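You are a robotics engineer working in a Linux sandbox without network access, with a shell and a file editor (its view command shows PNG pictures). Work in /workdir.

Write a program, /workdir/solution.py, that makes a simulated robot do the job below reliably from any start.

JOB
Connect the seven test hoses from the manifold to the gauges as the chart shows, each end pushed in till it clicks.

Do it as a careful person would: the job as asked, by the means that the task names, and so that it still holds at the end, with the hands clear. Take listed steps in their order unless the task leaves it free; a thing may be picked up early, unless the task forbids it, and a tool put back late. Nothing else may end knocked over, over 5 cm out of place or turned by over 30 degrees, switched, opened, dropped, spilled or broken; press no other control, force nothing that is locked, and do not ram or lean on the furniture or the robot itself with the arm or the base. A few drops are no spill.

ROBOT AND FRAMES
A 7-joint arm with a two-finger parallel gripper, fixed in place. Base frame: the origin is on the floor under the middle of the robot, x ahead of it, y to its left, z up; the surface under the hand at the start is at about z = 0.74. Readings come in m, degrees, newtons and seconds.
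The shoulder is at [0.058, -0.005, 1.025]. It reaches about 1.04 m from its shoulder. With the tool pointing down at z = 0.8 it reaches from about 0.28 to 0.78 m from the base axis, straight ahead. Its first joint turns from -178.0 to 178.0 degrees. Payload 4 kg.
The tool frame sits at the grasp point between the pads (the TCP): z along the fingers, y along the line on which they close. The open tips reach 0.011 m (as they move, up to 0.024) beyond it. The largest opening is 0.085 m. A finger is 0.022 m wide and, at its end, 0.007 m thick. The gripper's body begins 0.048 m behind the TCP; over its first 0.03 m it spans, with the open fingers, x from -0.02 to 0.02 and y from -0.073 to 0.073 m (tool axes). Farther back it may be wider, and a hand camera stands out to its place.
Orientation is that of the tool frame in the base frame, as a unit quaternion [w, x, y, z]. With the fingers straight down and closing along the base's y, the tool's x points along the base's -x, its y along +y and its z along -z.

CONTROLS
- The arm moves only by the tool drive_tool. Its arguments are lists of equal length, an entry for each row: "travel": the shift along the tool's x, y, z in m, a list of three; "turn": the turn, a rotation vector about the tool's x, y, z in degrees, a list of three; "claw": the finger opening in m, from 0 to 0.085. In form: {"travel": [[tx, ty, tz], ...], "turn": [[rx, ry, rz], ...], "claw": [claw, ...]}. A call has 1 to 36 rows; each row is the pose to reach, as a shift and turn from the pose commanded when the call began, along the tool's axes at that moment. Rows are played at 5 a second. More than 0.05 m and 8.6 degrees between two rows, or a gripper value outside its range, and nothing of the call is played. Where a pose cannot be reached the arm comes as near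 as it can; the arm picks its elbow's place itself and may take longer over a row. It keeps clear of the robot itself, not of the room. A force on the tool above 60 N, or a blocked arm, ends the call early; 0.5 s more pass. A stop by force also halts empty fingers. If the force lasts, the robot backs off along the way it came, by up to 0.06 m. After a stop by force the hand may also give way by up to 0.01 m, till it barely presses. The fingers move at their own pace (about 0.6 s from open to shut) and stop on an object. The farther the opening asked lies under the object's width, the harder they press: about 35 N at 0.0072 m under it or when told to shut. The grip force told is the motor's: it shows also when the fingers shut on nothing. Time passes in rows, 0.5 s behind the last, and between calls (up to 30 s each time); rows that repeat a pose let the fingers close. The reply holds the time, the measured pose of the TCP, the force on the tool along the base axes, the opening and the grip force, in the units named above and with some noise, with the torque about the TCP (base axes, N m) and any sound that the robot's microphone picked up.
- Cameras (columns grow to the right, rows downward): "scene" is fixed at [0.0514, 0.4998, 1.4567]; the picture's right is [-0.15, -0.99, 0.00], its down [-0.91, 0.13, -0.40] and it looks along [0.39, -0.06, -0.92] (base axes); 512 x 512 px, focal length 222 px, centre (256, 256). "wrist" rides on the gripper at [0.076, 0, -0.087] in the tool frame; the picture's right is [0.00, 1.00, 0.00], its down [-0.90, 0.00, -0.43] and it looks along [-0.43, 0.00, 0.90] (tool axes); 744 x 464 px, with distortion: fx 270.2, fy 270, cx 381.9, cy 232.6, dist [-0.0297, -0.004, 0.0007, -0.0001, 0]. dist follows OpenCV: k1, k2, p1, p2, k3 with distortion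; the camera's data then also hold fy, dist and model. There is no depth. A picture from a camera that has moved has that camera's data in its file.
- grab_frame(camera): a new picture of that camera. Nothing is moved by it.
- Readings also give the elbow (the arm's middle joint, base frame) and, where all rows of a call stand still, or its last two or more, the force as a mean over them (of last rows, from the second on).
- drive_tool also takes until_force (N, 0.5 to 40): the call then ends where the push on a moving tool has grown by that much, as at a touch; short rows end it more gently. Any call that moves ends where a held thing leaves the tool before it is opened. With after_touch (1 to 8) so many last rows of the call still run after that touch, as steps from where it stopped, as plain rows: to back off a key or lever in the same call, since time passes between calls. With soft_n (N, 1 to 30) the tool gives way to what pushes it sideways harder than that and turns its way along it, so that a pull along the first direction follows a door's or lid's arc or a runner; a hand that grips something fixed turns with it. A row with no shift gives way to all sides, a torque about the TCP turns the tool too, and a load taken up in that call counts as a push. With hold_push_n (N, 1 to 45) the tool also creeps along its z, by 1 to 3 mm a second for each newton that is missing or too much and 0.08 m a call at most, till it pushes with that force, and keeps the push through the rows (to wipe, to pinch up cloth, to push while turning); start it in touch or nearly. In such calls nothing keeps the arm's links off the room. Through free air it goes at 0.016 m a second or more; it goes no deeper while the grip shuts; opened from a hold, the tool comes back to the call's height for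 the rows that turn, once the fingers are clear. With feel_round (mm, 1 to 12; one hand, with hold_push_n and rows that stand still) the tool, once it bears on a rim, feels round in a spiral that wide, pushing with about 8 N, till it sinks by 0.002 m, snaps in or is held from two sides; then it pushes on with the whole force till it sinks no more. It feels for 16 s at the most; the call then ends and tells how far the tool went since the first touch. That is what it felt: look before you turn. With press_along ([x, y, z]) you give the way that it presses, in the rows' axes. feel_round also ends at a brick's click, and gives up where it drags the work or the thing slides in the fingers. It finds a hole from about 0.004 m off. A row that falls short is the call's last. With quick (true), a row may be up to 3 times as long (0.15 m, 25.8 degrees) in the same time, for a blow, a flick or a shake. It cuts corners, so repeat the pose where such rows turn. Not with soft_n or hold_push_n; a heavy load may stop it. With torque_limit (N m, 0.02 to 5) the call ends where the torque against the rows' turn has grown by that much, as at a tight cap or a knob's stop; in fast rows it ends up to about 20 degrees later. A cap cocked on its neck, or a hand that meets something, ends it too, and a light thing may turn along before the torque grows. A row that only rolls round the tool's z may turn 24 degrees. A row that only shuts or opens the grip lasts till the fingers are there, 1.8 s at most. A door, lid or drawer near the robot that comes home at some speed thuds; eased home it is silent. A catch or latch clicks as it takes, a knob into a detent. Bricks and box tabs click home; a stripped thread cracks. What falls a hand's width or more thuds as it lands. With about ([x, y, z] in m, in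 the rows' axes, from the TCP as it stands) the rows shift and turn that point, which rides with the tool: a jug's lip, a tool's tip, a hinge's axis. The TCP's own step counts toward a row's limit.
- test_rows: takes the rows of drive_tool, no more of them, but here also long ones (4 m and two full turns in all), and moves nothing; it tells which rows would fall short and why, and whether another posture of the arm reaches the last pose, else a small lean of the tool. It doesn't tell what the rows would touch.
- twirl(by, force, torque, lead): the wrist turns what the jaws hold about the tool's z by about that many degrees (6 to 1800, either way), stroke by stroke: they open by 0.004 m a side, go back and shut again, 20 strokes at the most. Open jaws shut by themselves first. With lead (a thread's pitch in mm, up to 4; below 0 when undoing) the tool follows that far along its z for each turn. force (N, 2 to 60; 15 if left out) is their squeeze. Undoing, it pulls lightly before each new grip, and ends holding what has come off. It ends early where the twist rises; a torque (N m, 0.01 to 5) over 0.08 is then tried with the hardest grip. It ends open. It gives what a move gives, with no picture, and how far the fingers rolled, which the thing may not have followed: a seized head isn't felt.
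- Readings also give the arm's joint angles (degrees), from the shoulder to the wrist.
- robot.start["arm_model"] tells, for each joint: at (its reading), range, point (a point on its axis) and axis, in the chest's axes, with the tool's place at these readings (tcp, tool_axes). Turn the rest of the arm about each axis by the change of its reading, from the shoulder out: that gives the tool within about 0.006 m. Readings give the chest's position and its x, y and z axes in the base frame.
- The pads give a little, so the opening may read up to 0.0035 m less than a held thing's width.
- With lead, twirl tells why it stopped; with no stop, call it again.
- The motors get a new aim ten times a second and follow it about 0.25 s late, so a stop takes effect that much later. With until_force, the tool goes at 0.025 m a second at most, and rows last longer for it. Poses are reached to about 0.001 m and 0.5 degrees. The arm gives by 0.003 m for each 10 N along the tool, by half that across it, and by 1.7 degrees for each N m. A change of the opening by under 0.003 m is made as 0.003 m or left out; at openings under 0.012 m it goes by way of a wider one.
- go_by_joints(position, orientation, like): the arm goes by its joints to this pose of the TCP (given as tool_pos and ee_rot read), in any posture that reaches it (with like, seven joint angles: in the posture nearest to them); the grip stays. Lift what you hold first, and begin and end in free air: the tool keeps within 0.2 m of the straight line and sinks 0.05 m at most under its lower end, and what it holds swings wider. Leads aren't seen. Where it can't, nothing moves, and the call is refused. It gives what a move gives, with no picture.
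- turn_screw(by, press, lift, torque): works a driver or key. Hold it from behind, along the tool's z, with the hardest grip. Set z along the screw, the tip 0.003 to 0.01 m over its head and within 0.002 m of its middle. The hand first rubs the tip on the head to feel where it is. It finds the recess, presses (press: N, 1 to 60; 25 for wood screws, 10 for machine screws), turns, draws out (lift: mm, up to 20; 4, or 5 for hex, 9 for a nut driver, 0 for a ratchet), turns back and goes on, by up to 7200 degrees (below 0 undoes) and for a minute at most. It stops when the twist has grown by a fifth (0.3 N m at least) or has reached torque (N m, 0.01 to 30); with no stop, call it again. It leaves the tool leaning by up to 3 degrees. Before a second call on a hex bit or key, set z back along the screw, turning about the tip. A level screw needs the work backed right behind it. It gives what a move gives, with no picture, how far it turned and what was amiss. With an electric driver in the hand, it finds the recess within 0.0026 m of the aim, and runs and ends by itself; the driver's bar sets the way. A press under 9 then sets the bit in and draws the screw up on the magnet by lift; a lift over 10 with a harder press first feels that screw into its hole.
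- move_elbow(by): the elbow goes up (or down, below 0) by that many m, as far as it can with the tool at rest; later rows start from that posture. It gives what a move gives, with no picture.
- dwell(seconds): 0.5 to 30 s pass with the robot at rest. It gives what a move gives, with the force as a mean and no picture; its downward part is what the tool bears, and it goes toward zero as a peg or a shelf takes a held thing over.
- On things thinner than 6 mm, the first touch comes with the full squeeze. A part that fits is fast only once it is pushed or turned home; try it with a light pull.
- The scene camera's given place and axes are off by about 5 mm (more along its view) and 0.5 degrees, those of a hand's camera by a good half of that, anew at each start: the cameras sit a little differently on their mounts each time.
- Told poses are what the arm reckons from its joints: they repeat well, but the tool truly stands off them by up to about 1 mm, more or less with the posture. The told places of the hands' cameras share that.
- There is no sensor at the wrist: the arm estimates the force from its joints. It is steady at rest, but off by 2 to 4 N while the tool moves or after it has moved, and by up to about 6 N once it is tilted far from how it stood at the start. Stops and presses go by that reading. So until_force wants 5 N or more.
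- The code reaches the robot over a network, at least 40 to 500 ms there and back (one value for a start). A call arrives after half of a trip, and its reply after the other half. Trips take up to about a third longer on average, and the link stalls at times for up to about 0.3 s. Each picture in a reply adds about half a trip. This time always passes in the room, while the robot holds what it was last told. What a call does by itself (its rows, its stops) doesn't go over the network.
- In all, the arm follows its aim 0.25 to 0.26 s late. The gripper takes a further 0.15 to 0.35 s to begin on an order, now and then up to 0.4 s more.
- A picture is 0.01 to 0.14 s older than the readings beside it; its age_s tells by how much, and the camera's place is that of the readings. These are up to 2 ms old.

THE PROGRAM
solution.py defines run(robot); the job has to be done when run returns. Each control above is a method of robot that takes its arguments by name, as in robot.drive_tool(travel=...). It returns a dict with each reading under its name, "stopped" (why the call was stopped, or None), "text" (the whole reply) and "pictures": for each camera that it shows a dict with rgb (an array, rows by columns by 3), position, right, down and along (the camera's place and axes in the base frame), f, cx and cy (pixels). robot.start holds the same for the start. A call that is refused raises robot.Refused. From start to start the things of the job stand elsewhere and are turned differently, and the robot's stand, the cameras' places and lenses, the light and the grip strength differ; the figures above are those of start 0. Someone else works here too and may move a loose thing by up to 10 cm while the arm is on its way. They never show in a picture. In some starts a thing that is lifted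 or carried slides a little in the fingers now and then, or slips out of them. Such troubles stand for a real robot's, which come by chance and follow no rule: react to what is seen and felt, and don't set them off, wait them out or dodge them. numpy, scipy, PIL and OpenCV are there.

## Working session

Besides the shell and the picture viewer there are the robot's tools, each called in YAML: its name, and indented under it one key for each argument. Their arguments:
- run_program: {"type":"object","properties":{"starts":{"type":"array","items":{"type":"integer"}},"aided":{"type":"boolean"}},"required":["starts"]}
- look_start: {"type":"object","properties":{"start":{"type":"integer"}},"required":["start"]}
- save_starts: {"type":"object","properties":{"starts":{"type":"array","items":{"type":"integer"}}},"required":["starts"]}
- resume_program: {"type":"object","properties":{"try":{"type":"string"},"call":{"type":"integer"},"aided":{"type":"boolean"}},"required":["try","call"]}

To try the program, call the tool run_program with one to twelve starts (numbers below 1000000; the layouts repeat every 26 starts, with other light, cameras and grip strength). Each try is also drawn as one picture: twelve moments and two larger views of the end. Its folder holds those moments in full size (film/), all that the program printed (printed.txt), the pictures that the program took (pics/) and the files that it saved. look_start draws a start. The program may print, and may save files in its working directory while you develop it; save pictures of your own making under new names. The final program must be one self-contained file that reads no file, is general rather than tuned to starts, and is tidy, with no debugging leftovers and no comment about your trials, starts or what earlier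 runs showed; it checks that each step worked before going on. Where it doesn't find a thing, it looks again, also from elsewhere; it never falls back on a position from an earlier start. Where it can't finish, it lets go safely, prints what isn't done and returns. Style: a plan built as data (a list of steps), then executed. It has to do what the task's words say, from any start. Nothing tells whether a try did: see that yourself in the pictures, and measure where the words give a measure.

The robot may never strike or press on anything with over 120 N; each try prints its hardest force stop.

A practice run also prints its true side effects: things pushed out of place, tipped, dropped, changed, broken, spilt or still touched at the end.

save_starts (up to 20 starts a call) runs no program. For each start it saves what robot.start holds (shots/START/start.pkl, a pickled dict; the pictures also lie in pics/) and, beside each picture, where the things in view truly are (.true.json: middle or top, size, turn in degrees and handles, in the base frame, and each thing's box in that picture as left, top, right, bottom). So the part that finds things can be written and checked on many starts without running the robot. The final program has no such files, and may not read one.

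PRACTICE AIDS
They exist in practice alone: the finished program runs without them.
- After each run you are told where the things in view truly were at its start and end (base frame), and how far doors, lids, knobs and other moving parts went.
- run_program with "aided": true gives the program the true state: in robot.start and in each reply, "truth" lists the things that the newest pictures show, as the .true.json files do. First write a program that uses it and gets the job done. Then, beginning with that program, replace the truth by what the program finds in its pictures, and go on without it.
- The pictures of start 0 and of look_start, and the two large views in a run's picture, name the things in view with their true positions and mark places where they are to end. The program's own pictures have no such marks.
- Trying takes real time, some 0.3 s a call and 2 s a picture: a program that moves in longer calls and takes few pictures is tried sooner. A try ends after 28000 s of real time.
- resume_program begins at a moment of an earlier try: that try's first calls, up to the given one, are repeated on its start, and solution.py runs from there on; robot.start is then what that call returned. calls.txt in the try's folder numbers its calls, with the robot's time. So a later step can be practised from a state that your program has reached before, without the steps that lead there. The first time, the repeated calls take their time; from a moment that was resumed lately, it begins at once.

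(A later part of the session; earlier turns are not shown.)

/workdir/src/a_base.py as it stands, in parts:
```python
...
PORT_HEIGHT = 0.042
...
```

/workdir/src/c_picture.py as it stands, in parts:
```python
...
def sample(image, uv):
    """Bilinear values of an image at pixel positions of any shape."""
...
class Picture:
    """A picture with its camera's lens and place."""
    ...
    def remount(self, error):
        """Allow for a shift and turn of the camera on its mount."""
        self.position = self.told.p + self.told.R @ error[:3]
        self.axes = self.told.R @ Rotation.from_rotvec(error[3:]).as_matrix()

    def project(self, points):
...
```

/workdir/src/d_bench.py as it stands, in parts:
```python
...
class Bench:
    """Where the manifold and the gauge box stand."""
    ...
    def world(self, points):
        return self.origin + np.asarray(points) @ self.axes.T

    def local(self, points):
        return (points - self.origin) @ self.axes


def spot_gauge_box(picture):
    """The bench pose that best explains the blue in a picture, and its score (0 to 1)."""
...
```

```bash
cd /workdir && cat src/*.py
```

```text
"""Connect the seven test hoses from the manifold to the gauges as the chart shows.

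The bench frame has its origin on the table under the manifold's middle port,
x along the ports from A to G, y toward the gauges and z up.
"""
from collections import namedtuple

import cv2
import numpy as np
from scipy import ndimage, optimize, spatial
from scipy.spatial.transform import Rotation

TABLE = 0.74
PORT_HEIGHT = 0.042
PORT_PITCH = 0.045
GAUGE_ROW = 0.13

UP = np.array([0.0, 0.0, 1.0])
Pose = namedtuple("Pose", "p R")


class Setback(Exception):
    """A step did not work out and may be tried again."""


# ---------------------------------------------------------------- geometry

def unit(v):
    v = np.asarray(v, float)
    return v / np.maximum(np.linalg.norm(v, axis=-1, keepdims=True), 1e-12)


def dot(a, b):
    return (a * b).sum(-1)


def heading(angle):
    """Level unit vectors for angles in radians."""
    return np.stack([np.cos(angle), np.sin(angle), np.zeros_like(angle)], -1)


def turn(axis, degrees):
    return Rotation.from_rotvec(np.radians(degrees) * unit(axis)).as_matrix()


def frame(z, x):
    """Axes (as columns) with the given z, and x as near as can be to the given one."""
    z = unit(z)
    x = unit(x - z * dot(x, z)[..., None])
    return np.stack([x, np.cross(z, x), np.broadcast_to(z, x.shape)], -1)


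def shifted(pose, by):
    return Pose(pose.p + by, pose.R)


def between(a, b, step=0.04, degrees=8.0):
    """Poses from a (left out) to b, no farther apart than the given step and turn."""
    w = Rotation.from_matrix(a.R.T @ b.R).as_rotvec()
    n = int(np.ceil(max(np.linalg.norm(b.p - a.p) / step, np.degrees(np.linalg.norm(w)) / degrees, 0.5)))
    return [Pose(a.p + (b.p - a.p) * k / n, a.R @ Rotation.from_rotvec(w * k / n).as_matrix())
            for k in range(1, n + 1)]


def through(start, poses, step=0.04, degrees=8.0):
    rows = []
    for pose in poses:
        rows += between(rows[-1] if rows else start, pose, step, degrees)
    return rows


def read_pose(reply):
    w, x, y, z = reply["ee_rot"]
    return Pose(np.array(reply["tool_pos"], float), Rotation.from_quat([x, y, z, w]).as_matrix())


# ---------------------------------------------------------------- the arm

class Kinematics:
    """The arm's joints, for many postures at once."""

    def __init__(self, start):
        model = start["arm_model"]
        axes, origin = np.array(start["chest axes"]).T, np.array(start["chest position"])
        self.zero = np.radians(model["at"])
        self.limit = np.radians(model["range"])
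        self.points = np.array(model["point"]) @ axes.T + origin
        self.axes = unit(np.array(model["axis"]) @ axes.T)
        self.tool = Pose(axes @ model["tcp"] + origin, axes @ np.array(model["tool_axes"]).T)

    def forward(self, q):
        R, t = np.broadcast_to(np.eye(3), (len(q), 3, 3)), np.zeros((len(q), 3))
        points, axes = [], []
        for i, (point, axis) in enumerate(zip(self.points, self.axes)):
            points.append(R @ point + t)
            axes.append(R @ axis)
            R = R @ Rotation.from_rotvec((q[:, i, None] - self.zero[i]) * axis).as_matrix()
            t = points[-1] - R @ point
        return R @ self.tool.p + t, R @ self.tool.R, np.stack(points, 1), np.stack(axes, 1)

    def solve(self, p, R, margin=4.0):
        """Elbow-up postures for tool poses, and whether they reach them within the limits."""
        wrist = p - 0.31 * R[:, :, 2] - self.points[0]
        q = np.tile([0.0, 0.6, 0.0, 1.4, 0.0, 1.0, 0.0], (len(p), 1))
        q[:, 0] = np.arctan2(wrist[:, 1], wrist[:, 0])
        axes = self.forward(q)[3]
        tool_z, forearm = R[:, :, 2], -axes[:, 4]
        hinge = unit(np.cross(forearm, tool_z))
        q[:, 4] = np.arctan2(dot(np.cross(axes[:, 5], hinge), axes[:, 4]), dot(axes[:, 5], hinge))
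        q[:, 5] = np.arccos(np.clip(dot(forearm, tool_z), -1, 1))
        _, now, _, axes = self.forward(q)
        q[:, 6] = np.arctan2(dot(np.cross(now[:, :, 0], R[:, :, 0]), axes[:, 6]), dot(now[:, :, 0], R[:, :, 0]))
        low, high = (self.limit + np.radians([margin, -margin])).T
        low[3] = np.radians(12 + margin)
        for k in range(24):
            q = np.clip(q, low, high)
            tcp, now, points, axes = self.forward(q)
            error = np.hstack([p - tcp, 0.3 * Rotation.from_matrix(R @ now.transpose(0, 2, 1)).as_rotvec()])
            if k == 23:
                break
            J = np.concatenate([np.cross(axes, tcp[:, None] - points), 0.3 * axes], 2)
            drift = np.zeros_like(q)
            drift[:, 2] = -0.3 * q[:, 2] * (k < 14)
            for _ in range(2):
                rest = error - np.einsum("nj,njk->nk", drift, J)
                gram = J.transpose(0, 2, 1) @ J + 2e-4 * np.eye(6)
                step = drift + (J @ np.linalg.solve(gram, rest[..., None]))[..., 0]
                free = ~(((q <= low) & (step < 0)) | ((q >= high) & (step > 0)))
                J, drift = J * free[..., None], drift * free
            q = q + step * np.minimum(1, 0.4 / np.maximum(abs(step).max(1, keepdims=True), 1e-9))
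        return q, (np.linalg.norm(error, axis=1) < 0.002) & (abs(q[:, 2]) < np.radians(65))


class Arm:
    """Moves the tool through poses given in the base frame and takes pictures."""

    def __init__(self, robot):
        self.robot = robot
        self.joints = Kinematics(robot.start)
        self.reply = robot.start
        self.aim = read_pose(robot.start)
        self.claw = 0.085
        self.mount = np.zeros(6)
        self.heard = ""
        told = Picture(robot.start["pictures"]["wrist"])
        self.eye = Pose(self.aim.R.T @ (told.position - self.aim.p), self.aim.R.T @ told.axes)

    @property
    def pose(self):
        return read_pose(self.reply)

    @property
    def force(self):
        return np.array(self.reply.get("mean force", self.reply["wrist_force"]))

    @property
    def opening(self):
        return self.reply["opening"]

    def _rows(self, rows):
        return {"travel": [(self.aim.R.T @ (row.p - self.aim.p)).tolist() for row in rows],
                "turn": [Rotation.from_matrix(self.aim.R.T @ row.R).as_rotvec(degrees=True).tolist() for row in rows],
                "claw": [self.claw] * len(rows)}

    def _note(self, reply):
        self.reply = reply
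        self.heard += "".join(line for line in reply["text"].splitlines() if line.startswith("heard"))

    def move(self, *poses, claw=None, step=0.04, degrees=8.0, rest=0, pressing=False, until_force=None):
        """Go through the poses. Returns False where the force ended the move early."""
        if claw is not None:
            self.claw = float(claw)
        rows = through(self.aim, poses or [self.aim], step, degrees)
        rows += rows[-1:] * rest
        options = {"until_force": until_force} if until_force else {}
        while rows:
            part, rows = rows[:36], rows[36:]
            self._note(self.robot.drive_tool(**self._rows(part), **options))
            short = "out of reach" in self.reply["text"]
            ended = short or bool(self.reply["stopped"])
            self.aim = part[-1] if pressing and not ended else self.pose
            if short:
                raise Setback("a pose was out of reach")
            if ended:
                return False
        return True

    def can_follow(self, poses):
        report = self.robot.test_rows(**self._rows(poses))
        return report["text"]

    def swing_to(self, pose):
        """Go to a pose in free air by the joints, in the plainest posture."""
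        q, _ = self.joints.solve(pose.p[None], pose.R[None])
        x, y, z, w = Rotation.from_matrix(pose.R).as_quat()
        try:
            self._note(self.robot.go_by_joints(position=pose.p.tolist(), orientation=[w, x, y, z],
                                               like=np.degrees(q[0]).tolist()))
        except self.robot.Refused:
            raise Setback("the arm found no way to a pose") from None
        self.aim = self.pose

    def viewpoint(self, target, along, distance, top):
        """The tool pose at which the hand camera looks along a direction at a target."""
        axes = frame(along, np.cross(along, top)) @ self.eye.R.T
        return Pose(target - distance * unit(along) - axes @ self.eye.p, axes)

    def look(self, camera="wrist"):
        reply = self.robot.grab_frame(camera=camera)
        picture = Picture(reply["pictures"][camera])
        if camera == "wrist":
            picture.remount(self.mount)
            picture.opening = self.opening
        return picture


# ---------------------------------------------------------------- pictures

def sample(image, uv):
    """Bilinear values of an image at pixel positions of any shape."""
    flat = np.asarray(uv, np.float32).reshape(-1, 2)
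    padded = np.zeros((-(-max(len(flat), 1) // 1024) * 1024, 2), np.float32)
    padded[:len(flat)] = flat
    values = cv2.remap(image, padded.reshape(-1, 1024, 2), None, cv2.INTER_LINEAR, borderValue=0)
    return values.reshape(-1, *image.shape[2:])[:len(flat)].reshape(*uv.shape[:-1], *image.shape[2:])


class Picture:
    """A picture with its camera's lens and place."""

    def __init__(self, data):
        self.rgb = np.asarray(data["rgb"], np.float32)
        self.focal = np.array([data["f"], data.get("fy", data["f"])])
        self.centre = np.array([data["cx"], data["cy"]])
        self.dist = np.array(data.get("dist", np.zeros(5)), float)
        axes = np.stack([data["right"], data["down"], data["along"]], 1)
        self.told = Pose(np.array(data["position"], float), Rotation.from_matrix(axes).as_matrix())
        self.position, self.axes = self.told

    def remount(self, error):
        """Allow for a shift and turn of the camera on its mount."""
        self.position = self.told.p + self.told.R @ error[:3]
        self.axes = self.told.R @ Rotation.from_rotvec(error[3:]).as_matrix()

    def project(self, points):
        local = ((points - self.position) @ self.axes).astype(np.float32)
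        depth = np.maximum(local[..., 2], 1e-3)
        x, y = local[..., 0] / depth, local[..., 1] / depth
        k1, k2, p1, p2, k3 = self.dist.tolist()
        r2 = np.minimum(x * x + y * y, 4.0)
        scale = 1 + r2 * (k1 + r2 * (k2 + r2 * k3)) + 2 * (p1 * y + p2 * x)
        (fx, fy), (cx, cy) = self.focal.tolist(), self.centre.tolist()
        return np.stack([(x * scale + p2 * r2) * fx + cx, (y * scale + p1 * r2) * fy + cy], -1)

    def rays(self, uv):
        lens = np.array([[self.focal[0], 0, self.centre[0]], [0, self.focal[1], self.centre[1]], [0, 0, 1]])
        flat = cv2.undistortPointsIter(np.asarray(uv, float).reshape(-1, 1, 2), lens, self.dist, None, None,
                                       (cv2.TERM_CRITERIA_COUNT, 12, 0))[:, 0]
        return unit(np.c_[flat, np.ones(len(flat))] @ self.axes.T)


# ---------------------------------------------------------------- the bench

class Bench:
    """Where the manifold and the gauge box stand."""

    def __init__(self, x, y, yaw):
        self.origin = np.array([x, y, TABLE])
        self.ey = heading(yaw)
        self.ex = np.cross(self.ey, UP)
        self.axes = np.stack([self.ex, self.ey, UP], 1)
        self.ports = self.world([[(i - 3) * PORT_PITCH, row, PORT_HEIGHT] for row in (0, GAUGE_ROW) for i in range(7)])

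    def world(self, points):
        return self.origin + np.asarray(points) @ self.axes.T

    def local(self, points):
        return (points - self.origin) @ self.axes


def spot_gauge_box(picture):
    """The bench pose that best explains the blue in a picture, and its score (0 to 1)."""
    red, green, blue = np.moveaxis(picture.rgb + 8, 2, 0)
    blueness = np.clip(((blue - red) / (blue + red) - 0.08) / 0.12, 0, 1) * (blue > green)
    unseen = np.ones_like(blueness)
    xs = np.arange(-3, 4) * PORT_PITCH
    groups = [(1.0, [(1.1 * x, y, z) for x in xs for y, z in ((0.15, 0.042), (0.167, 0.047), (0.245, 0.095))]),
              (-0.5, [(x, 0.195, 0.08) for x in xs]),
              (-0.8, [(x, 0, 0.042) for x in xs] + [(x, 0.29, 0.095) for x in xs[::2]]
               + [(x, y, 0.02) for x in (-0.195, 0.195) for y in (0.11, 0.15, 0.2)])]
    bearing, radius, skew = (a.ravel() for a in np.meshgrid(
        np.radians(np.arange(-130, 130, 1.0)), np.arange(0.33, 0.8, 0.01), np.radians(np.arange(-40, 41, 4.0))))
    origin, ey = heading(bearing) * radius[:, None] + TABLE * UP, heading(bearing + skew)
    ex = np.cross(ey, UP)
    score = np.zeros(len(origin))
    for weight, points in groups:
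        for x, y, z in points:
            uv = picture.project(origin + x * ex + y * ey + z * UP)
            score += weight / len(points) * (sample(blueness, uv) + 0.5 * (weight < 0) * (1 - sample(unseen, uv)))
    best = score.argmax()
    return Bench(*origin[best, :2], bearing[best] + skew[best]), score[best]
```

```bash
cd /workdir && cat dev/survey1.py && cat ortho.py && ls runs | tail -30 && ls runs/014_start0/pics && cat shots/0/pics/000_scene.true.json | head -c 3000
```

```text
def run(robot):
    arm=Arm(robot)
    b,s=spot_gauge_box(Picture(robot.start['pictures']['scene']))
    def V(x,y,h,ax=0,ay=0,yaw=0):
        al=unit(-UP+ax*b.ex+ay*b.ey)
        return arm.viewpoint(b.world([x,y,0]),al,h/-al[2],turn(UP,yaw)@b.ey)
    arm.swing_to(V(0,0.0,0.40)); arm.look(); print(arm.reply['joint angles'],arm.reply['time'])
    for k,v in enumerate([V(0,0.03,0.25,0,0.15),V(0.02,0.06,0.25,-0.3,0.1,70),V(0.28,0.0,0.3,0,0.2),V(0.25,-0.05,0.3,0.3,0.0),V(-0.25,-0.05,0.3,-0.3,0.0),V(-0.28,0.0,0.3,0,0.2),V(-0.02,0.06,0.25,0.3,0.1,-70)]):
        print(k,arm.joints.solve(v.p[None],v.R[None])[1],arm.can_follow([v])[:300])
        try: arm.move(v,rest=1)
        except Setback as e: print('short')
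        arm.look(); print(arm.reply['joint angles'],arm.reply['time'])
    for c in (0.03,0.017,0.0):
        arm.move(claw=c,rest=1); arm.look()
    print('grip',arm.reply['grip_force'],arm.reply['opening'])
    print(robot.grab_frame(camera='wrist').keys())
import pickle, numpy as np, cv2, json
def project(c,P):
    d=P-np.asarray(c['position'])
    z=d@np.asarray(c['along']); x=d@np.asarray(c['right'])/z; y=d@np.asarray(c['down'])/z
    if 'dist' in c:
        k1,k2,p1,p2,k3=c['dist']; r2=np.minimum(x*x+y*y,4)
        s=1+k1*r2+k2*r2*r2+k3*r2**3
        x,y=x*s+2*p1*x*y+p2*(r2+2*x*x),y*s+p1*(r2+2*y*y)+2*p2*x*y
    u=c['f']*x+c['cx']; v=c.get('fy',c['f'])*y+c['cy']
    u=np.where(z>0.005,u,-1e4)
    return np.stack([u,v],-1)
def ortho(c,o,ex,ey,w,h,res):
    X,Y=np.meshgrid((np.arange(w)-w/2)*res,(np.arange(h)-h/2)*res)
    P=o+X[...,None]*ex+Y[...,None]*ey
    uv=project(c,P).astype(np.float32)
    return cv2.remap(c['rgb'],uv[...,0],uv[...,1],cv2.INTER_CUBIC)
def ray(c,uv):
    uv=np.asarray(uv,float).reshape(-1,1,2)
    K=np.array([[c['f'],0,c['cx']],[0,c.get('fy',c['f']),c['cy']],[0,0,1]])
    n=cv2.undistortPointsIter(uv,K,np.asarray(c.get('dist',np.zeros(5)),float),None,None,(3,30,1e-8)).reshape(-1,2)
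    d=n[:,:1]*c['right']+n[:,1:]*c['down']+c['along']
    return d/np.linalg.norm(d,axis=1,keepdims=True)
def tri(obs):
    A=np.zeros((3,3));b=np.zeros(3)
    for c,uv in obs:
        d=ray(c,uv)[0]; M=np.eye(3)-np.outer(d,d); A+=M; b+=M@c['position']
    P=np.linalg.solve(A,b); return P,[round(float(np.linalg.norm(project(c,P)-uv)),1) for c,uv in obs]
002_start1
004_start0
005_start0
006_start0
007_start0
008_start0
009_start0
010_start0
011_start0
012_start0
013_start0
014_start0
014_start12
014_start14
014_start15
014_start17
014_start18
014_start2
014_start20
014_start23
014_start24
014_start25
014_start6
000_scene.json
000_scene.png
000_wrist.json
000_wrist.png
003_wrist.json
003_wrist.png
006_wrist.json
006_wrist.png
010_wrist.json
010_wrist.png
013_wrist.json
013_wrist.png
017_wrist.json
017_wrist.png
020_wrist.json
020_wrist.png
023_wrist.json
023_wrist.png
027_wrist.json
027_wrist.png
029_wrist.json
029_wrist.png
032_wrist.json
032_wrist.png
034_wrist.json
034_wrist.png
035_wrist.json
035_wrist.png
{"time_s": 0.0, "things": [{"name": "red test hose", "centre": [0.469, 0.242, 0.743], "corners": [[0.53, 0.197, 0.742], [0.423, 0.314, 0.747], [0.395, 0.285, 0.747], [0.511, 0.182, 0.742]], "top_z": 0.747, "box": [291, 210, 320, 242]}, {"name": "red hose plug", "centre": [0.378, 0.301, 0.747], "size": [0.015, 0.017, 0.05], "yaw": 126.0, "tilt": 90, "foot_top_z": [0.74, 0.755], "box": [293, 241, 302, 253]}, {"name": "red hose plug", "centre": [0.406, 0.33, 0.747], "size": [0.015, 0.017, 0.05], "yaw": 141.0, "tilt": 90, "foot_top_z": [0.74, 0.755], "box": [283, 236, 292, 247]}, {"name": "blue test hose", "centre": [0.013, 0.634, 0.743], "corners": [[0.088, 0.595, 0.747], [-0.026, 0.691, 0.742], [-0.046, 0.67, 0.742], [0.062, 0.565, 0.747]], "top_z": 0.747, "box": [190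, 346, 233, 403]}, {"name": "blue hose plug", "centre": [0.079, 0.549, 0.747], "size": [0.015, 0.017, 0.05], "yaw": 139.0, "tilt": 90, "foot_top_z": [0.74, 0.755], "box": [231, 339, 243, 355]}, {"name": "blue hose plug", "centre": [0.106, 0.58, 0.747], "size": [0.015, 0.017, 0.05], "yaw": 147.0, "tilt": 90, "foot_top_z": [0.74, 0.755], "box": [220, 331, 232, 347]}, {"name": "yellow test hose", "centre": [0.691, 0.388, 0.743], "corners": [[0.757, 0.365, 0.742], [0.635, 0.452, 0.747], [0.611, 0.42, 0.747], [0.74, 0.338, 0.742]], "top_z": 0.747, "box": [247, 170, 271, 198]}, {"name": "yellow hose plug", "centre": [0.593, 0.433, 0.747], "size": [0.015, 0.017, 0.05], "yaw": 148.0, "tilt": 90, "foot_top_z": [0.74, 0.755], "box": [249, 198, 256, 208]}, {"name": "yellow hose plug", "centre": [0.616, 0.466, 0.747], "size": [0.015, 0.017, 0.05], "yaw": 145.0, "tilt": 90, "foot_top_z": [0.74, 0.755], "box": [240, 194, 248, 204]}, {"name": "green test hose", "centre": [0.14, 0.784, 0.744], "corners": [[0.227, 0.77, 0.747], [0.08, 0.827, 0.742], [0.069, 0.8, 0.742], [0.207, 0.733, 0.749]], "top_z": 0.749, "box": [141, 308, 175, 365]}, {"name": "green hose plug", "centre": [0.229, 0.724, 0.748], "size": [0.015, 0.017, 0.05], "yaw": -22.0, "tilt": 88, "foot_top_z": [0.739, 0.757], "box": [173, 297, 182, 313]}, {"name": "green hose plug", "centre": [0.248, 0.761, 0.747], "size": [0.015, 0.017, 0.05], "yaw": 175.0, "tilt": 90, "foot_top_z": [0.74, 0.755], "box": [162, 293, 170, 309]}, {"name": "white test hose", "centre": [0.533, 0.184, 0.745], "corners": [[0.599, 0.164, 0.744], [0.468, 0.239, 0.749], [0.452, 0.206, 0.747], [0.585, 0.139, 0.742]], "top_z": 0.749, "box": [308, 194, 327, 226]}, {"name": "white hose plug", "centre": [0.432, 0.217, 0.747], "size": [0.015, 0.017, 0.05], "yaw":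 90.0, "tilt": 90, "foot_top_z": [0.74, 0.755], "box": [313, 225, 319, 237]}, {"name": "white hose plug", "centre": [0.448, 0.25, 0.748], "size": [0.015, 0.017, 0.05], "yaw": -27.0, "tilt": 88, "foot_top_z": [0.74, 0.756], "box": [304, 223, 309, 235]}, {"name": "orange test hose", "centre": [0.155, 0.73, 0.745], "corners": [[0.148, 0.799, 0.745], [0.118, 0.79, 0.748], [0.159, 0.645, 0.747], [0.198, 0.655, 0.747]], "top
```

View /workdir/start0/pics/000_scene.png

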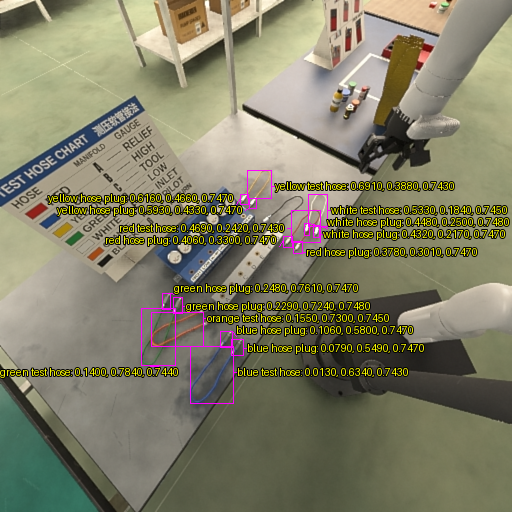

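```bash
cd /workdir && python3 -c "
import cv2,numpy as np,glob
fs=sorted(glob.glob('runs/014_start0/pics/*wrist.png'))
im=[cv2.imread(f) for f in fs[1:7]]
cv2.imwrite('v/m.png',np.vstack([np.hstack(im[i:i+2]) for i in (0,2,4)]))
"
```

```text
(no output)
```

View /workdir/v/m.png

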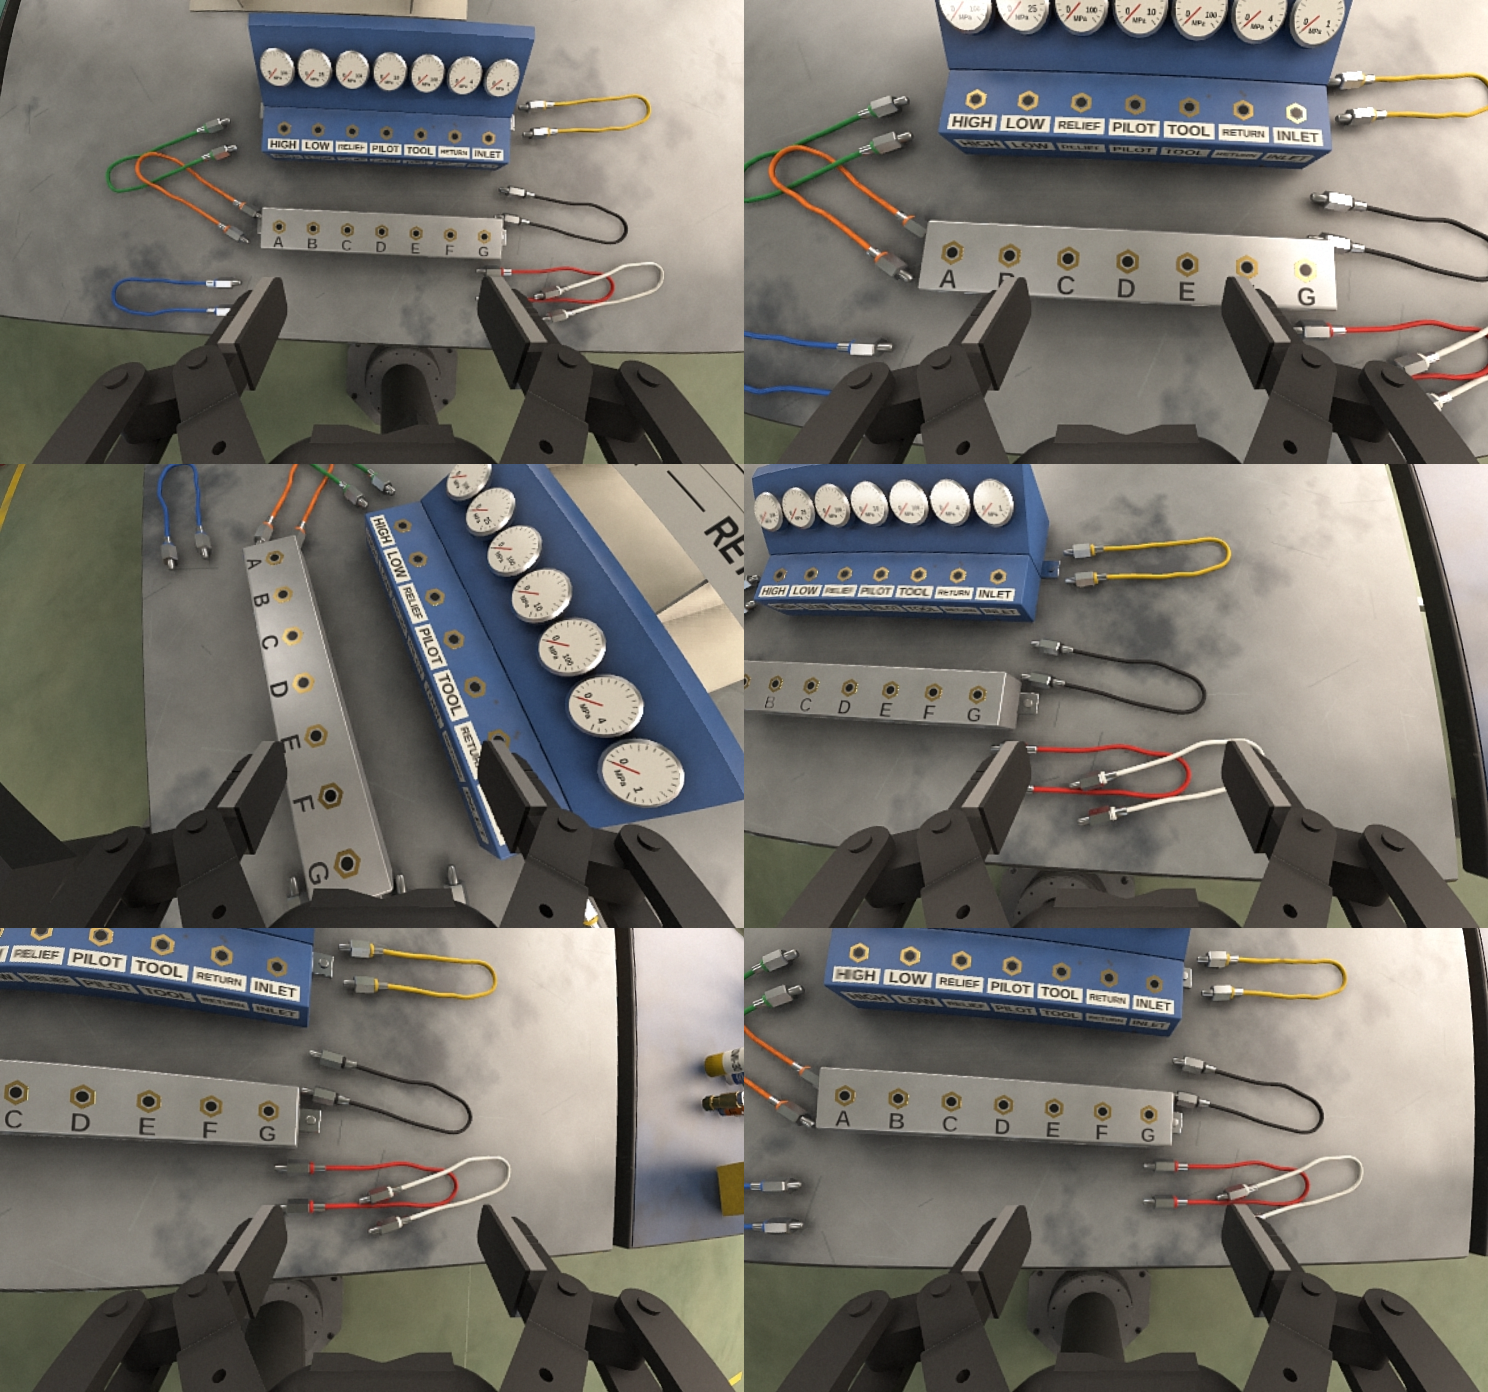

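```bash
cd /workdir && python3 -c "
import cv2,numpy as np,glob
im=[]
for s in (2,6,12,14,15,17,18,20,23,24,25,0):
    fs=sorted(glob.glob(f'runs/014_start{s}/pics/*wrist.png'))
    i=cv2.imread(fs[1])[:360]; cv2.putText(i,str(s),(5,25),0,0.8,(0,0,255),2); im.append(i)
cv2.imwrite('v/m.png',np.vstack([np.hstack(im[i:i+2]) for i in (0,2,4)]))
cv2.imwrite('v/m2.png',np.vstack([np.hstack(im[i:i+2]) for i in (6,8,10)]))
"
```

```text
(no output)
```

View /workdir/v/m.png

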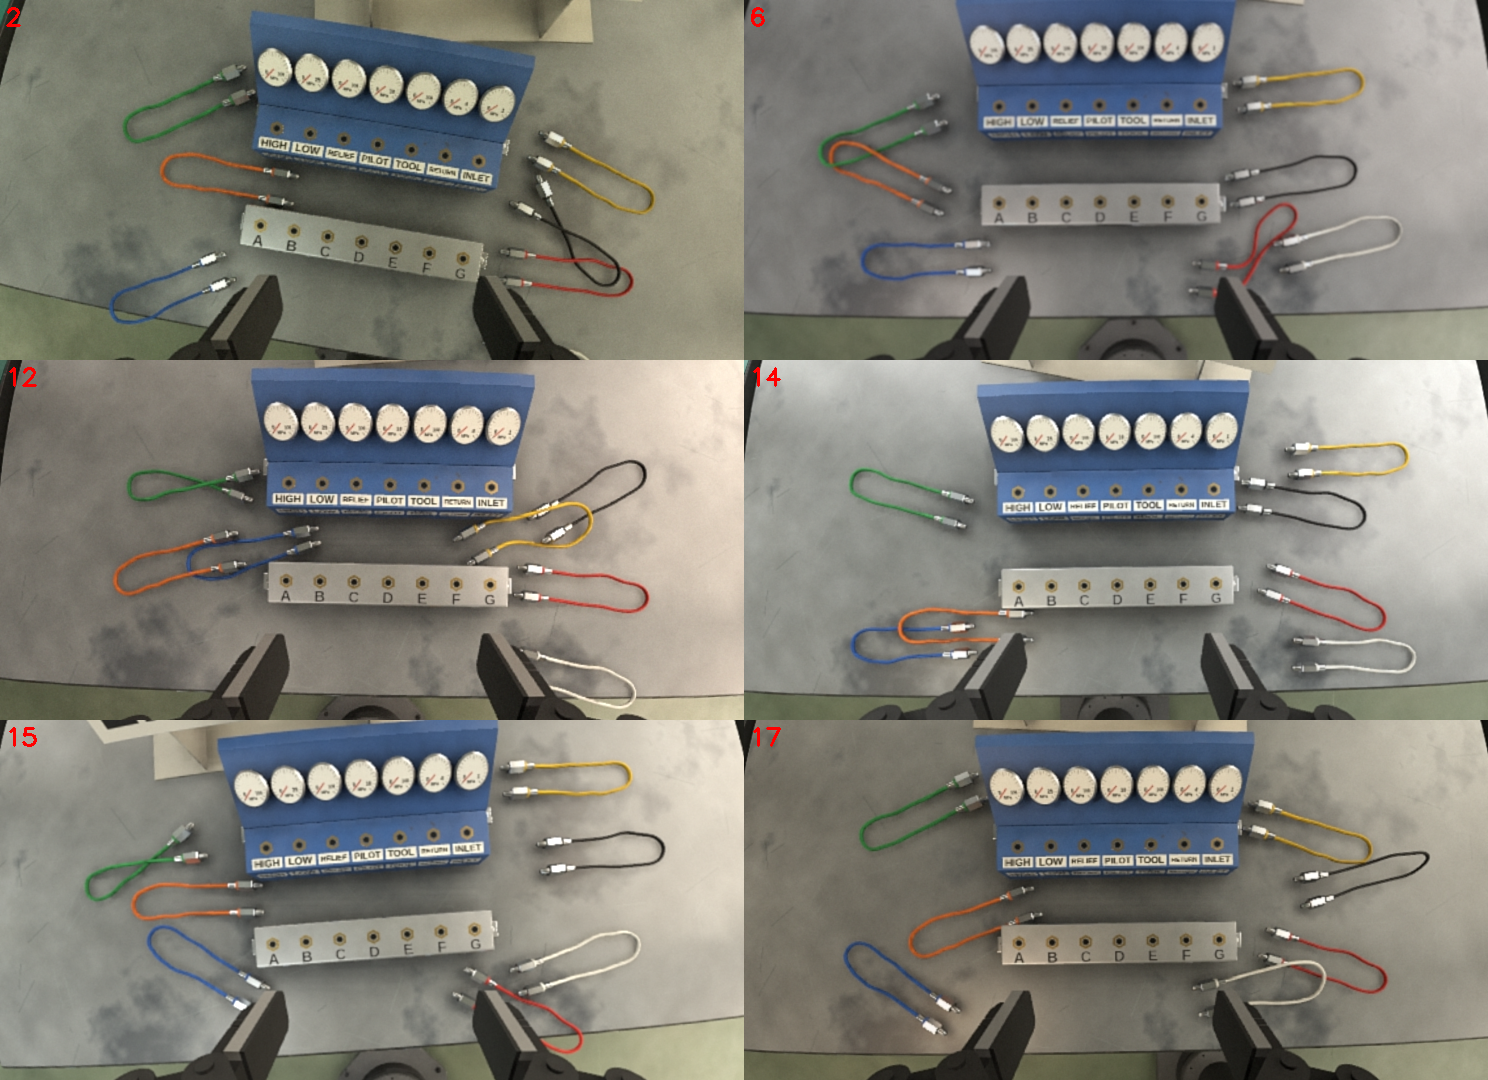

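View /workdir/v/m2.png

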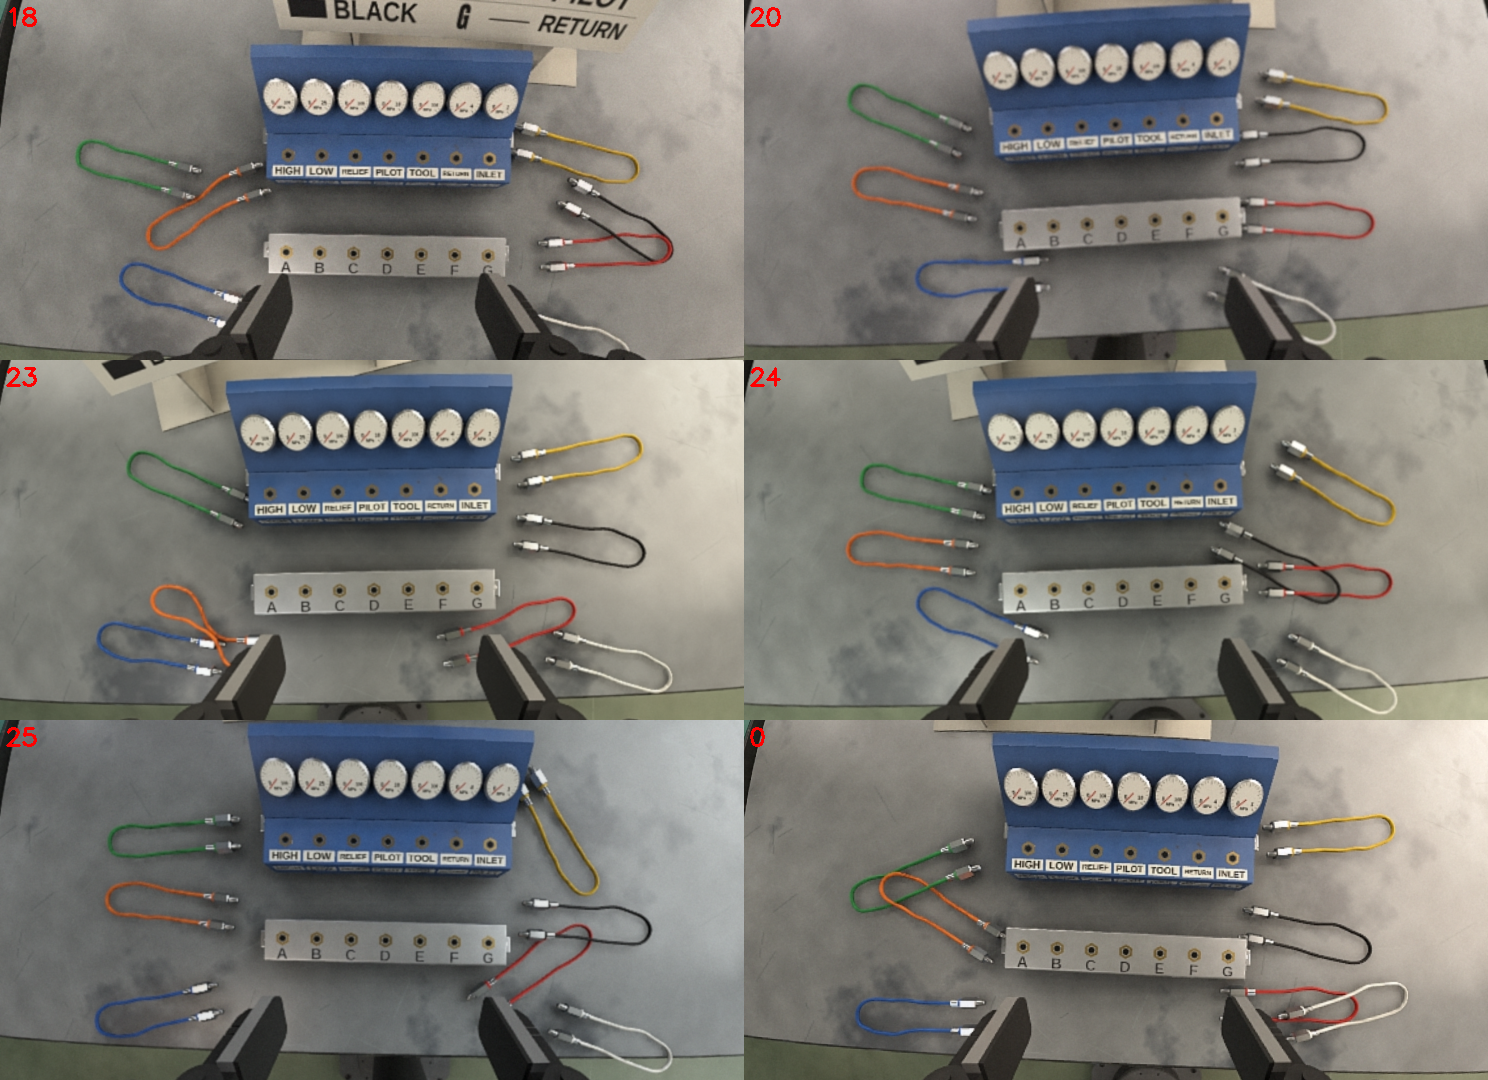

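```bash
cd /workdir && cat > dev/common.py <<'EOF'
import glob, json, pickle, sys, time, os
for _f in sorted(glob.glob('/workdir/src/*.py')):
    exec(compile(open(_f).read(), _f, 'exec'))
def load(png):
    d=json.load(open(png[:-4]+'.json')); d['rgb']=cv2.imread(png)[...,::-1].copy()
    return Picture(d)
def pics(run,cam='wrist'): return [load(f) for f in sorted(glob.glob(f'/workdir/runs/{run}/pics/*_{cam}.png'))]
def save(name,img): cv2.imwrite(f'/workdir/v/{name}.png',np.clip(img,0,255).astype(np.uint8)[...,::-1] if img.ndim==3 else np.clip(img,0,255).astype(np.uint8))
def grid(ims,n):
    h=max(i.shape[0] for i in ims); w=max(i.shape[1] for i in ims)
    ims=[np.pad(i,((0,h-i.shape[0]),(0,w-i.shape[1]),(0,0))) for i in ims]
    ims+= [np.zeros_like(ims[0])]*(-len(ims)%n)
    return np.vstack([np.hstack(ims[i:i+n]) for i in range(0,len(ims),n)])
S14=(0,2,6,12,14,15,17,18,20,23,24,25)
EOF
cat runs/014_start0/pics/003_wrist.json; echo; python3 - <<'EOF'
import json,glob,numpy as np
for s in range(26):
    t=json.load(open(f'/workdir/shots/{s}/pics/000_scene.true.json'))['things']
    print(s,sorted(set(x['name'] for x in t if 'hose' not in x['name'])),min([x['centre'][2] for x in t if 'plug' in x['name']]+[9]))
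EOF
```

```text
{"position": [0.3239, 0.4812, 1.1395], "right": [0.7421, -0.6703, 0.0033], "down": [-0.6703, -0.7421, 0.001], "along": [0.0017, -0.003, -1.0], "f": 270.2, "cx": 381.9, "cy": 232.6, "fy": 270.0, "dist": [-0.0297, -0.004, 0.0007, -0.0001, 0], "model": "radial", "age_s": 0.134}
0 [] 0.747
1 [] 0.747
2 [] 0.747
3 [] 0.747
4 [] 0.747
5 [] 0.747
6 [] 0.747
7 [] 0.747
8 [] 0.747
9 [] 0.747
10 [] 0.747
11 [] 0.747
12 [] 0.747
13 [] 0.747
14 [] 0.747
15 [] 0.747
16 [] 0.747
17 [] 0.747
18 [] 0.747
19 [] 0.747
20 [] 0.747
21 [] 0.747
22 [] 0.747
23 [] 0.747
24 [] 0.747
25 [] 0.747
```

```bash
cd /workdir && python3 -c "
exec(open('dev/common.py').read())
P=pics('014_start14'); Q=pics('014_start23')
save('m',grid([P[9].rgb,P[10].rgb,P[11].rgb,Q[9].rgb],2))
"
```

```text
(no output)
```

View /workdir/v/m.png

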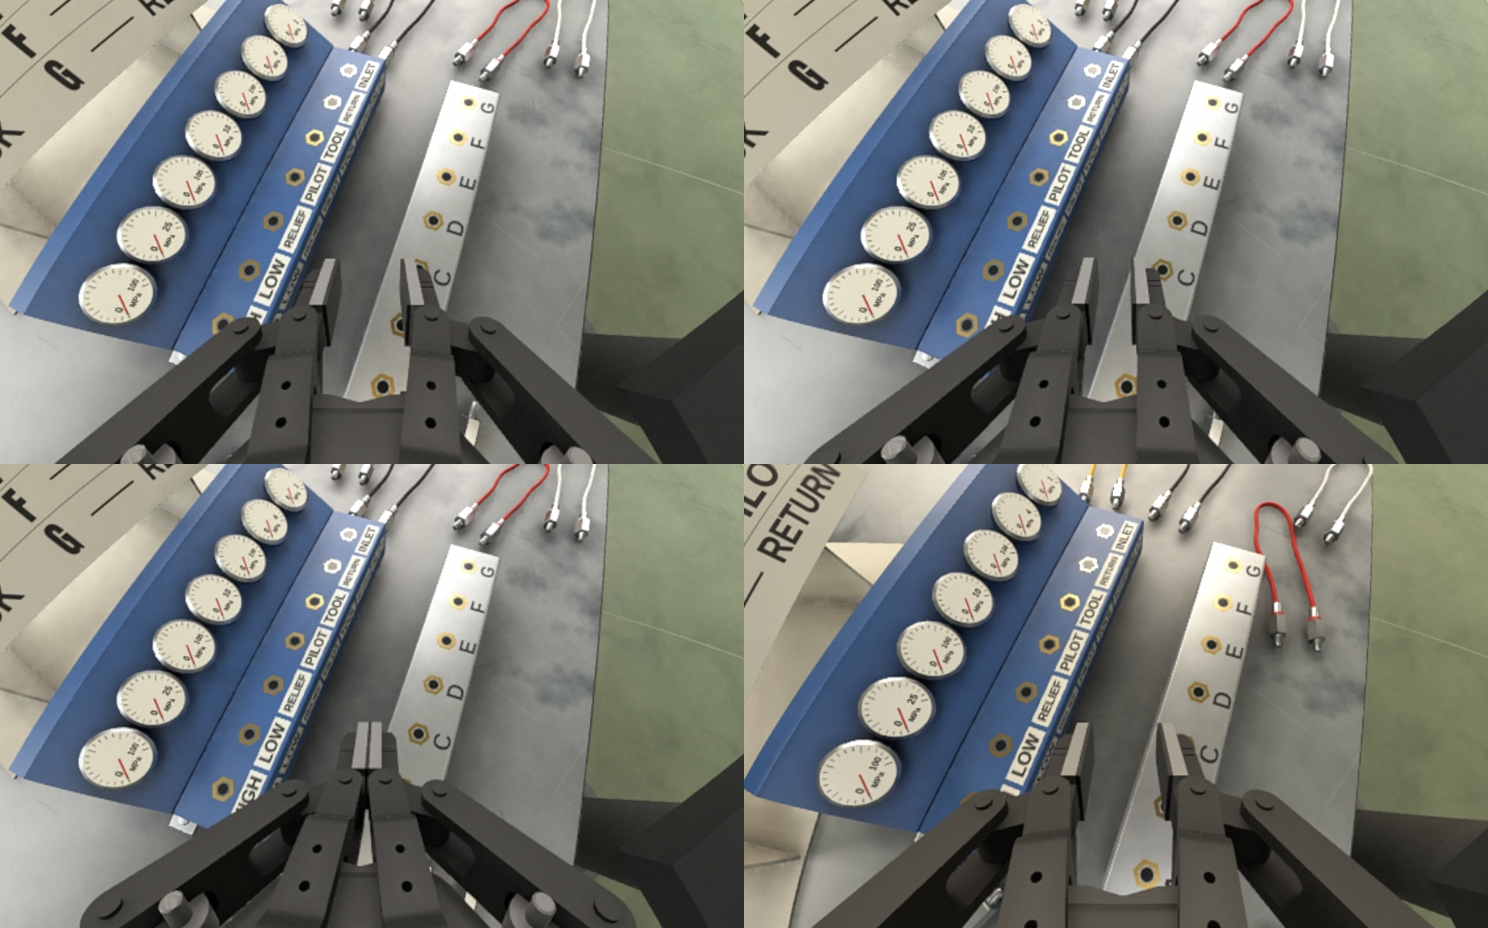

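```bash
cd /workdir && cat > dev/t_ports.py <<'EOF'
exec(open('/workdir/dev/common.py').read())
def plane(centre, ex, ey, nx, ny, step):
    xs, ys = (np.arange(nx)-(nx-1)/2)*step, (np.arange(ny)-(ny-1)/2)*step
    return centre + xs[None,:,None]*ex + ys[:,None,None]*ey
def hole_map(picture, points, step):
    light = np.log(sample(picture.rgb[...,:2].sum(2), picture.project(points))+30)
    n = int(0.008/step); r = np.hypot(*np.mgrid[-n:n+1,-n:n+1])*step
    disc = np.clip((0.0042-r)/step+0.5,0,1); ring = np.clip((0.007-r)/step+0.5,0,1)-np.clip((0.0048-r)/step+0.5,0,1)
    return cv2.filter2D(light,-1,(ring/ring.sum()-disc/disc.sum()).astype(np.float32))
def match_ports(picture, bench):
    step=0.001
    pts=plane(bench.world([0,0.065,PORT_HEIGHT]),bench.ex,bench.ey,441,301,step)
    resp=cv2.GaussianBlur(np.clip(hole_map(picture,pts,step),0,0.6),(0,0),1.2)
    best=(-1,)
    d=np.stack(np.meshgrid(np.arange(-50,51),np.arange(-50,51)),-1).reshape(-1,1,2)
    loc=bench.local(bench.ports)[:,:2]-[0,0.065]
    for a in np.radians(np.arange(-14,14.1,0.5)):
        Rz=np.array([[np.cos(a),-np.sin(a)],[np.sin(a),np.cos(a)]])
        s=sample(resp,loc@Rz.T/step+d+[220,150]).mean(1)
        k=s.argmax()
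        if s[k]>best[0]: best=(s[k],a,d[k,0]*step+[0,0.065]-Rz@[0,0.065])
    o=bench.world([*best[2],0])
    return Bench(o[0],o[1],np.arctan2(bench.ey[1],bench.ey[0])+best[1]),best[0]
def spot_port(picture, port, reach=0.005):
    step=0.0004; n=int((reach+0.008)/step); m=int(reach/step)
    pts=plane(port,np.array([1.,0,0]),np.array([0,1.,0]),2*n+1,2*n+1,step)
    r=hole_map(picture,pts,step)[n-m:n+m+1,n-m:n+m+1]
    j,i=np.unravel_index(r.argmax(),r.shape)
    if min(i,j)==0 or max(i,j)==2*m or r[j,i]<0.4: return None
    w=np.maximum(r-0.85*r[j,i],0)
    jj,ii=ndimage.center_of_mass(w)
    return picture.project(port+np.array([ii-m,jj-m,0])*step)
if __name__=='__main__':
  for s in S14:
    P=pics(f'014_start{s}')[1:9]
    b0,_=spot_gauge_box(pics(f'014_start{s}','scene')[0])
    b,sc=match_ports(P[0],b0)
    obs=[]
    for p in P:
        for k,port in enumerate(b.ports):
            uv=p.project(port)
            if not(10<uv[0]<734 and 10<uv[1]<270): continue
            uv=spot_port(p,port,0.008)
            if uv is not None: obs.append((p,k,uv))
    yaw=np.arctan2(b.ey[1],b.ey[0])
    def res(v):
        bb=Bench(*v[:3]); pitch,gx,gy,h,h2=v[3:8]
        ports=bb.world([[(i-3)*pitch+x,y,z] for x,y,z in((0,0,h),(gx,gy,h+h2)) for i in range(7)])
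        for p in P: p.remount(v[8:])
        return np.concatenate([(p.project(ports[k]).astype(float)-uv) for p,k,uv in obs]+[v[8:11]/0.003*0.3,v[11:]/0.005*0.3])
    v0=np.r_[b.origin[:2],yaw,0.045,0,0.13,0.042,0,np.zeros(6)]
    def jac(v): 
        return np.stack([(res(v+e*1e-4)-res(v-e*1e-4))/2e-4 for e in np.eye(len(v))],1)
    r=optimize.least_squares(res,v0,jac=jac,loss='soft_l1',f_scale=0.3)
    v=r.x; e=np.linalg.norm(r.fun[:-6].reshape(-1,2),axis=1)
    print(s,round(sc,2),len(obs),'med %.2f p90 %.2f'%(np.median(e),np.percentile(e,90)),v[:2].round(4),np.degrees(v[2]).round(2),(v[3:8]*1000).round(2),(v[8:11]*1000).round(1),np.degrees(v[11:]).round(2))
EOF
time python3 dev/t_ports.py
```

```text
0 0.49 100 med 0.15 p90 0.27 [0.3244 0.4811] 45.03 [ 4.5030e+01 -5.0000e-02  1.3015e+02  4.1860e+01 -3.3000e-01] [0.5 0.1 3.9] [-0.16 -0.12  0.13]
2 0.47 77 med 0.22 p90 0.44 [0.4198 0.0598] -0.05 [ 4.5090e+01  5.0000e-02  1.3034e+02  4.0730e+01 -2.7000e-01] [3.3 1.6 4.7] [ 0.01 -0.38 -0.3 ]
6 0.41 73 med 0.10 p90 0.29 [0.3958 0.4808] 45.02 [ 4.5010e+01 -1.0000e-01  1.3008e+02  4.3160e+01 -5.9000e-01] [ 2.  -0.2 -1.3] [-0.03 -0.04 -0.36]
12 0.51 75 med 0.25 p90 0.42 [0.4673 0.4104] 45.04 [ 4.5160e+01  5.0000e-02  1.3054e+02  3.9790e+01 -1.0000e-01] [0.1 1.5 3.4] [-0.17 -0.    0.02]
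14 0.27 56 med 0.16 p90 0.42 [0.3959 0.3382] 45.01 [ 4.494e+01 -7.000e-02  1.300e+02  4.263e+01 -3.500e-01] [  5.8   0.9 -10.6] [0.04 0.2  0.15]
15 0.5 73 med 0.18 p90 0.37 [0.62   0.0098] -0.03 [ 44.91  -0.15 129.83  44.03  -0.61] [ 1.   1.6 -2. ] [-0.21  0.16  0.07]
17 0.49 81 med 0.20 p90 0.52 [ 0.3606 -0.5202] -89.95 [ 45.    -0.17 130.03  40.83  -0.4 ] [ 1.9  1.5 -3.3] [-0.49  0.08  0.12]
18 0.52 72 med 0.17 p90 0.27 [0.432  0.3739] 44.97 [ 4.5020e+01 -5.0000e-02  1.3014e+02  4.2560e+01 -3.4000e-01] [-0.6  1.5 -1.8] [0.17 0.15 0.07]
20 0.4 99 med 0.24 p90 0.46 [ 0.4195 -0.0416] -0.26 [ 4.502e+01 -3.000e-02  1.300e+02  4.216e+01 -7.100e-01] [-1.6 -0.4 -0. ] [-0.37 -0.16  0.42]
23 0.44 78 med 0.17 p90 0.32 [0.4311 0.3746] 45.03 [ 4.5030e+01 -1.0000e-02  1.3016e+02  4.2380e+01 -9.0000e-02] [1.2 1.1 3.8] [-0.2  -0.16  0.03]
24 0.46 79 med 0.21 p90 0.45 [ 0.5169 -0.3604] -45.0 [ 4.5030e+01 -1.3000e-01  1.3002e+02  4.3010e+01 -2.5000e-01] [ 1.3 -0.9  2.2] [-0.17  0.16  0.  ]
25 0.46 88 med 0.16 p90 0.35 [0.4192 0.0602] -0.06 [ 45.02  -0.   130.15  42.2   -0.37] [0.1 1.  4.5] [ 0.04 -0.   -0.06]
real	0m23.743s
user	0m29.583s
sys	0m1.385s
```

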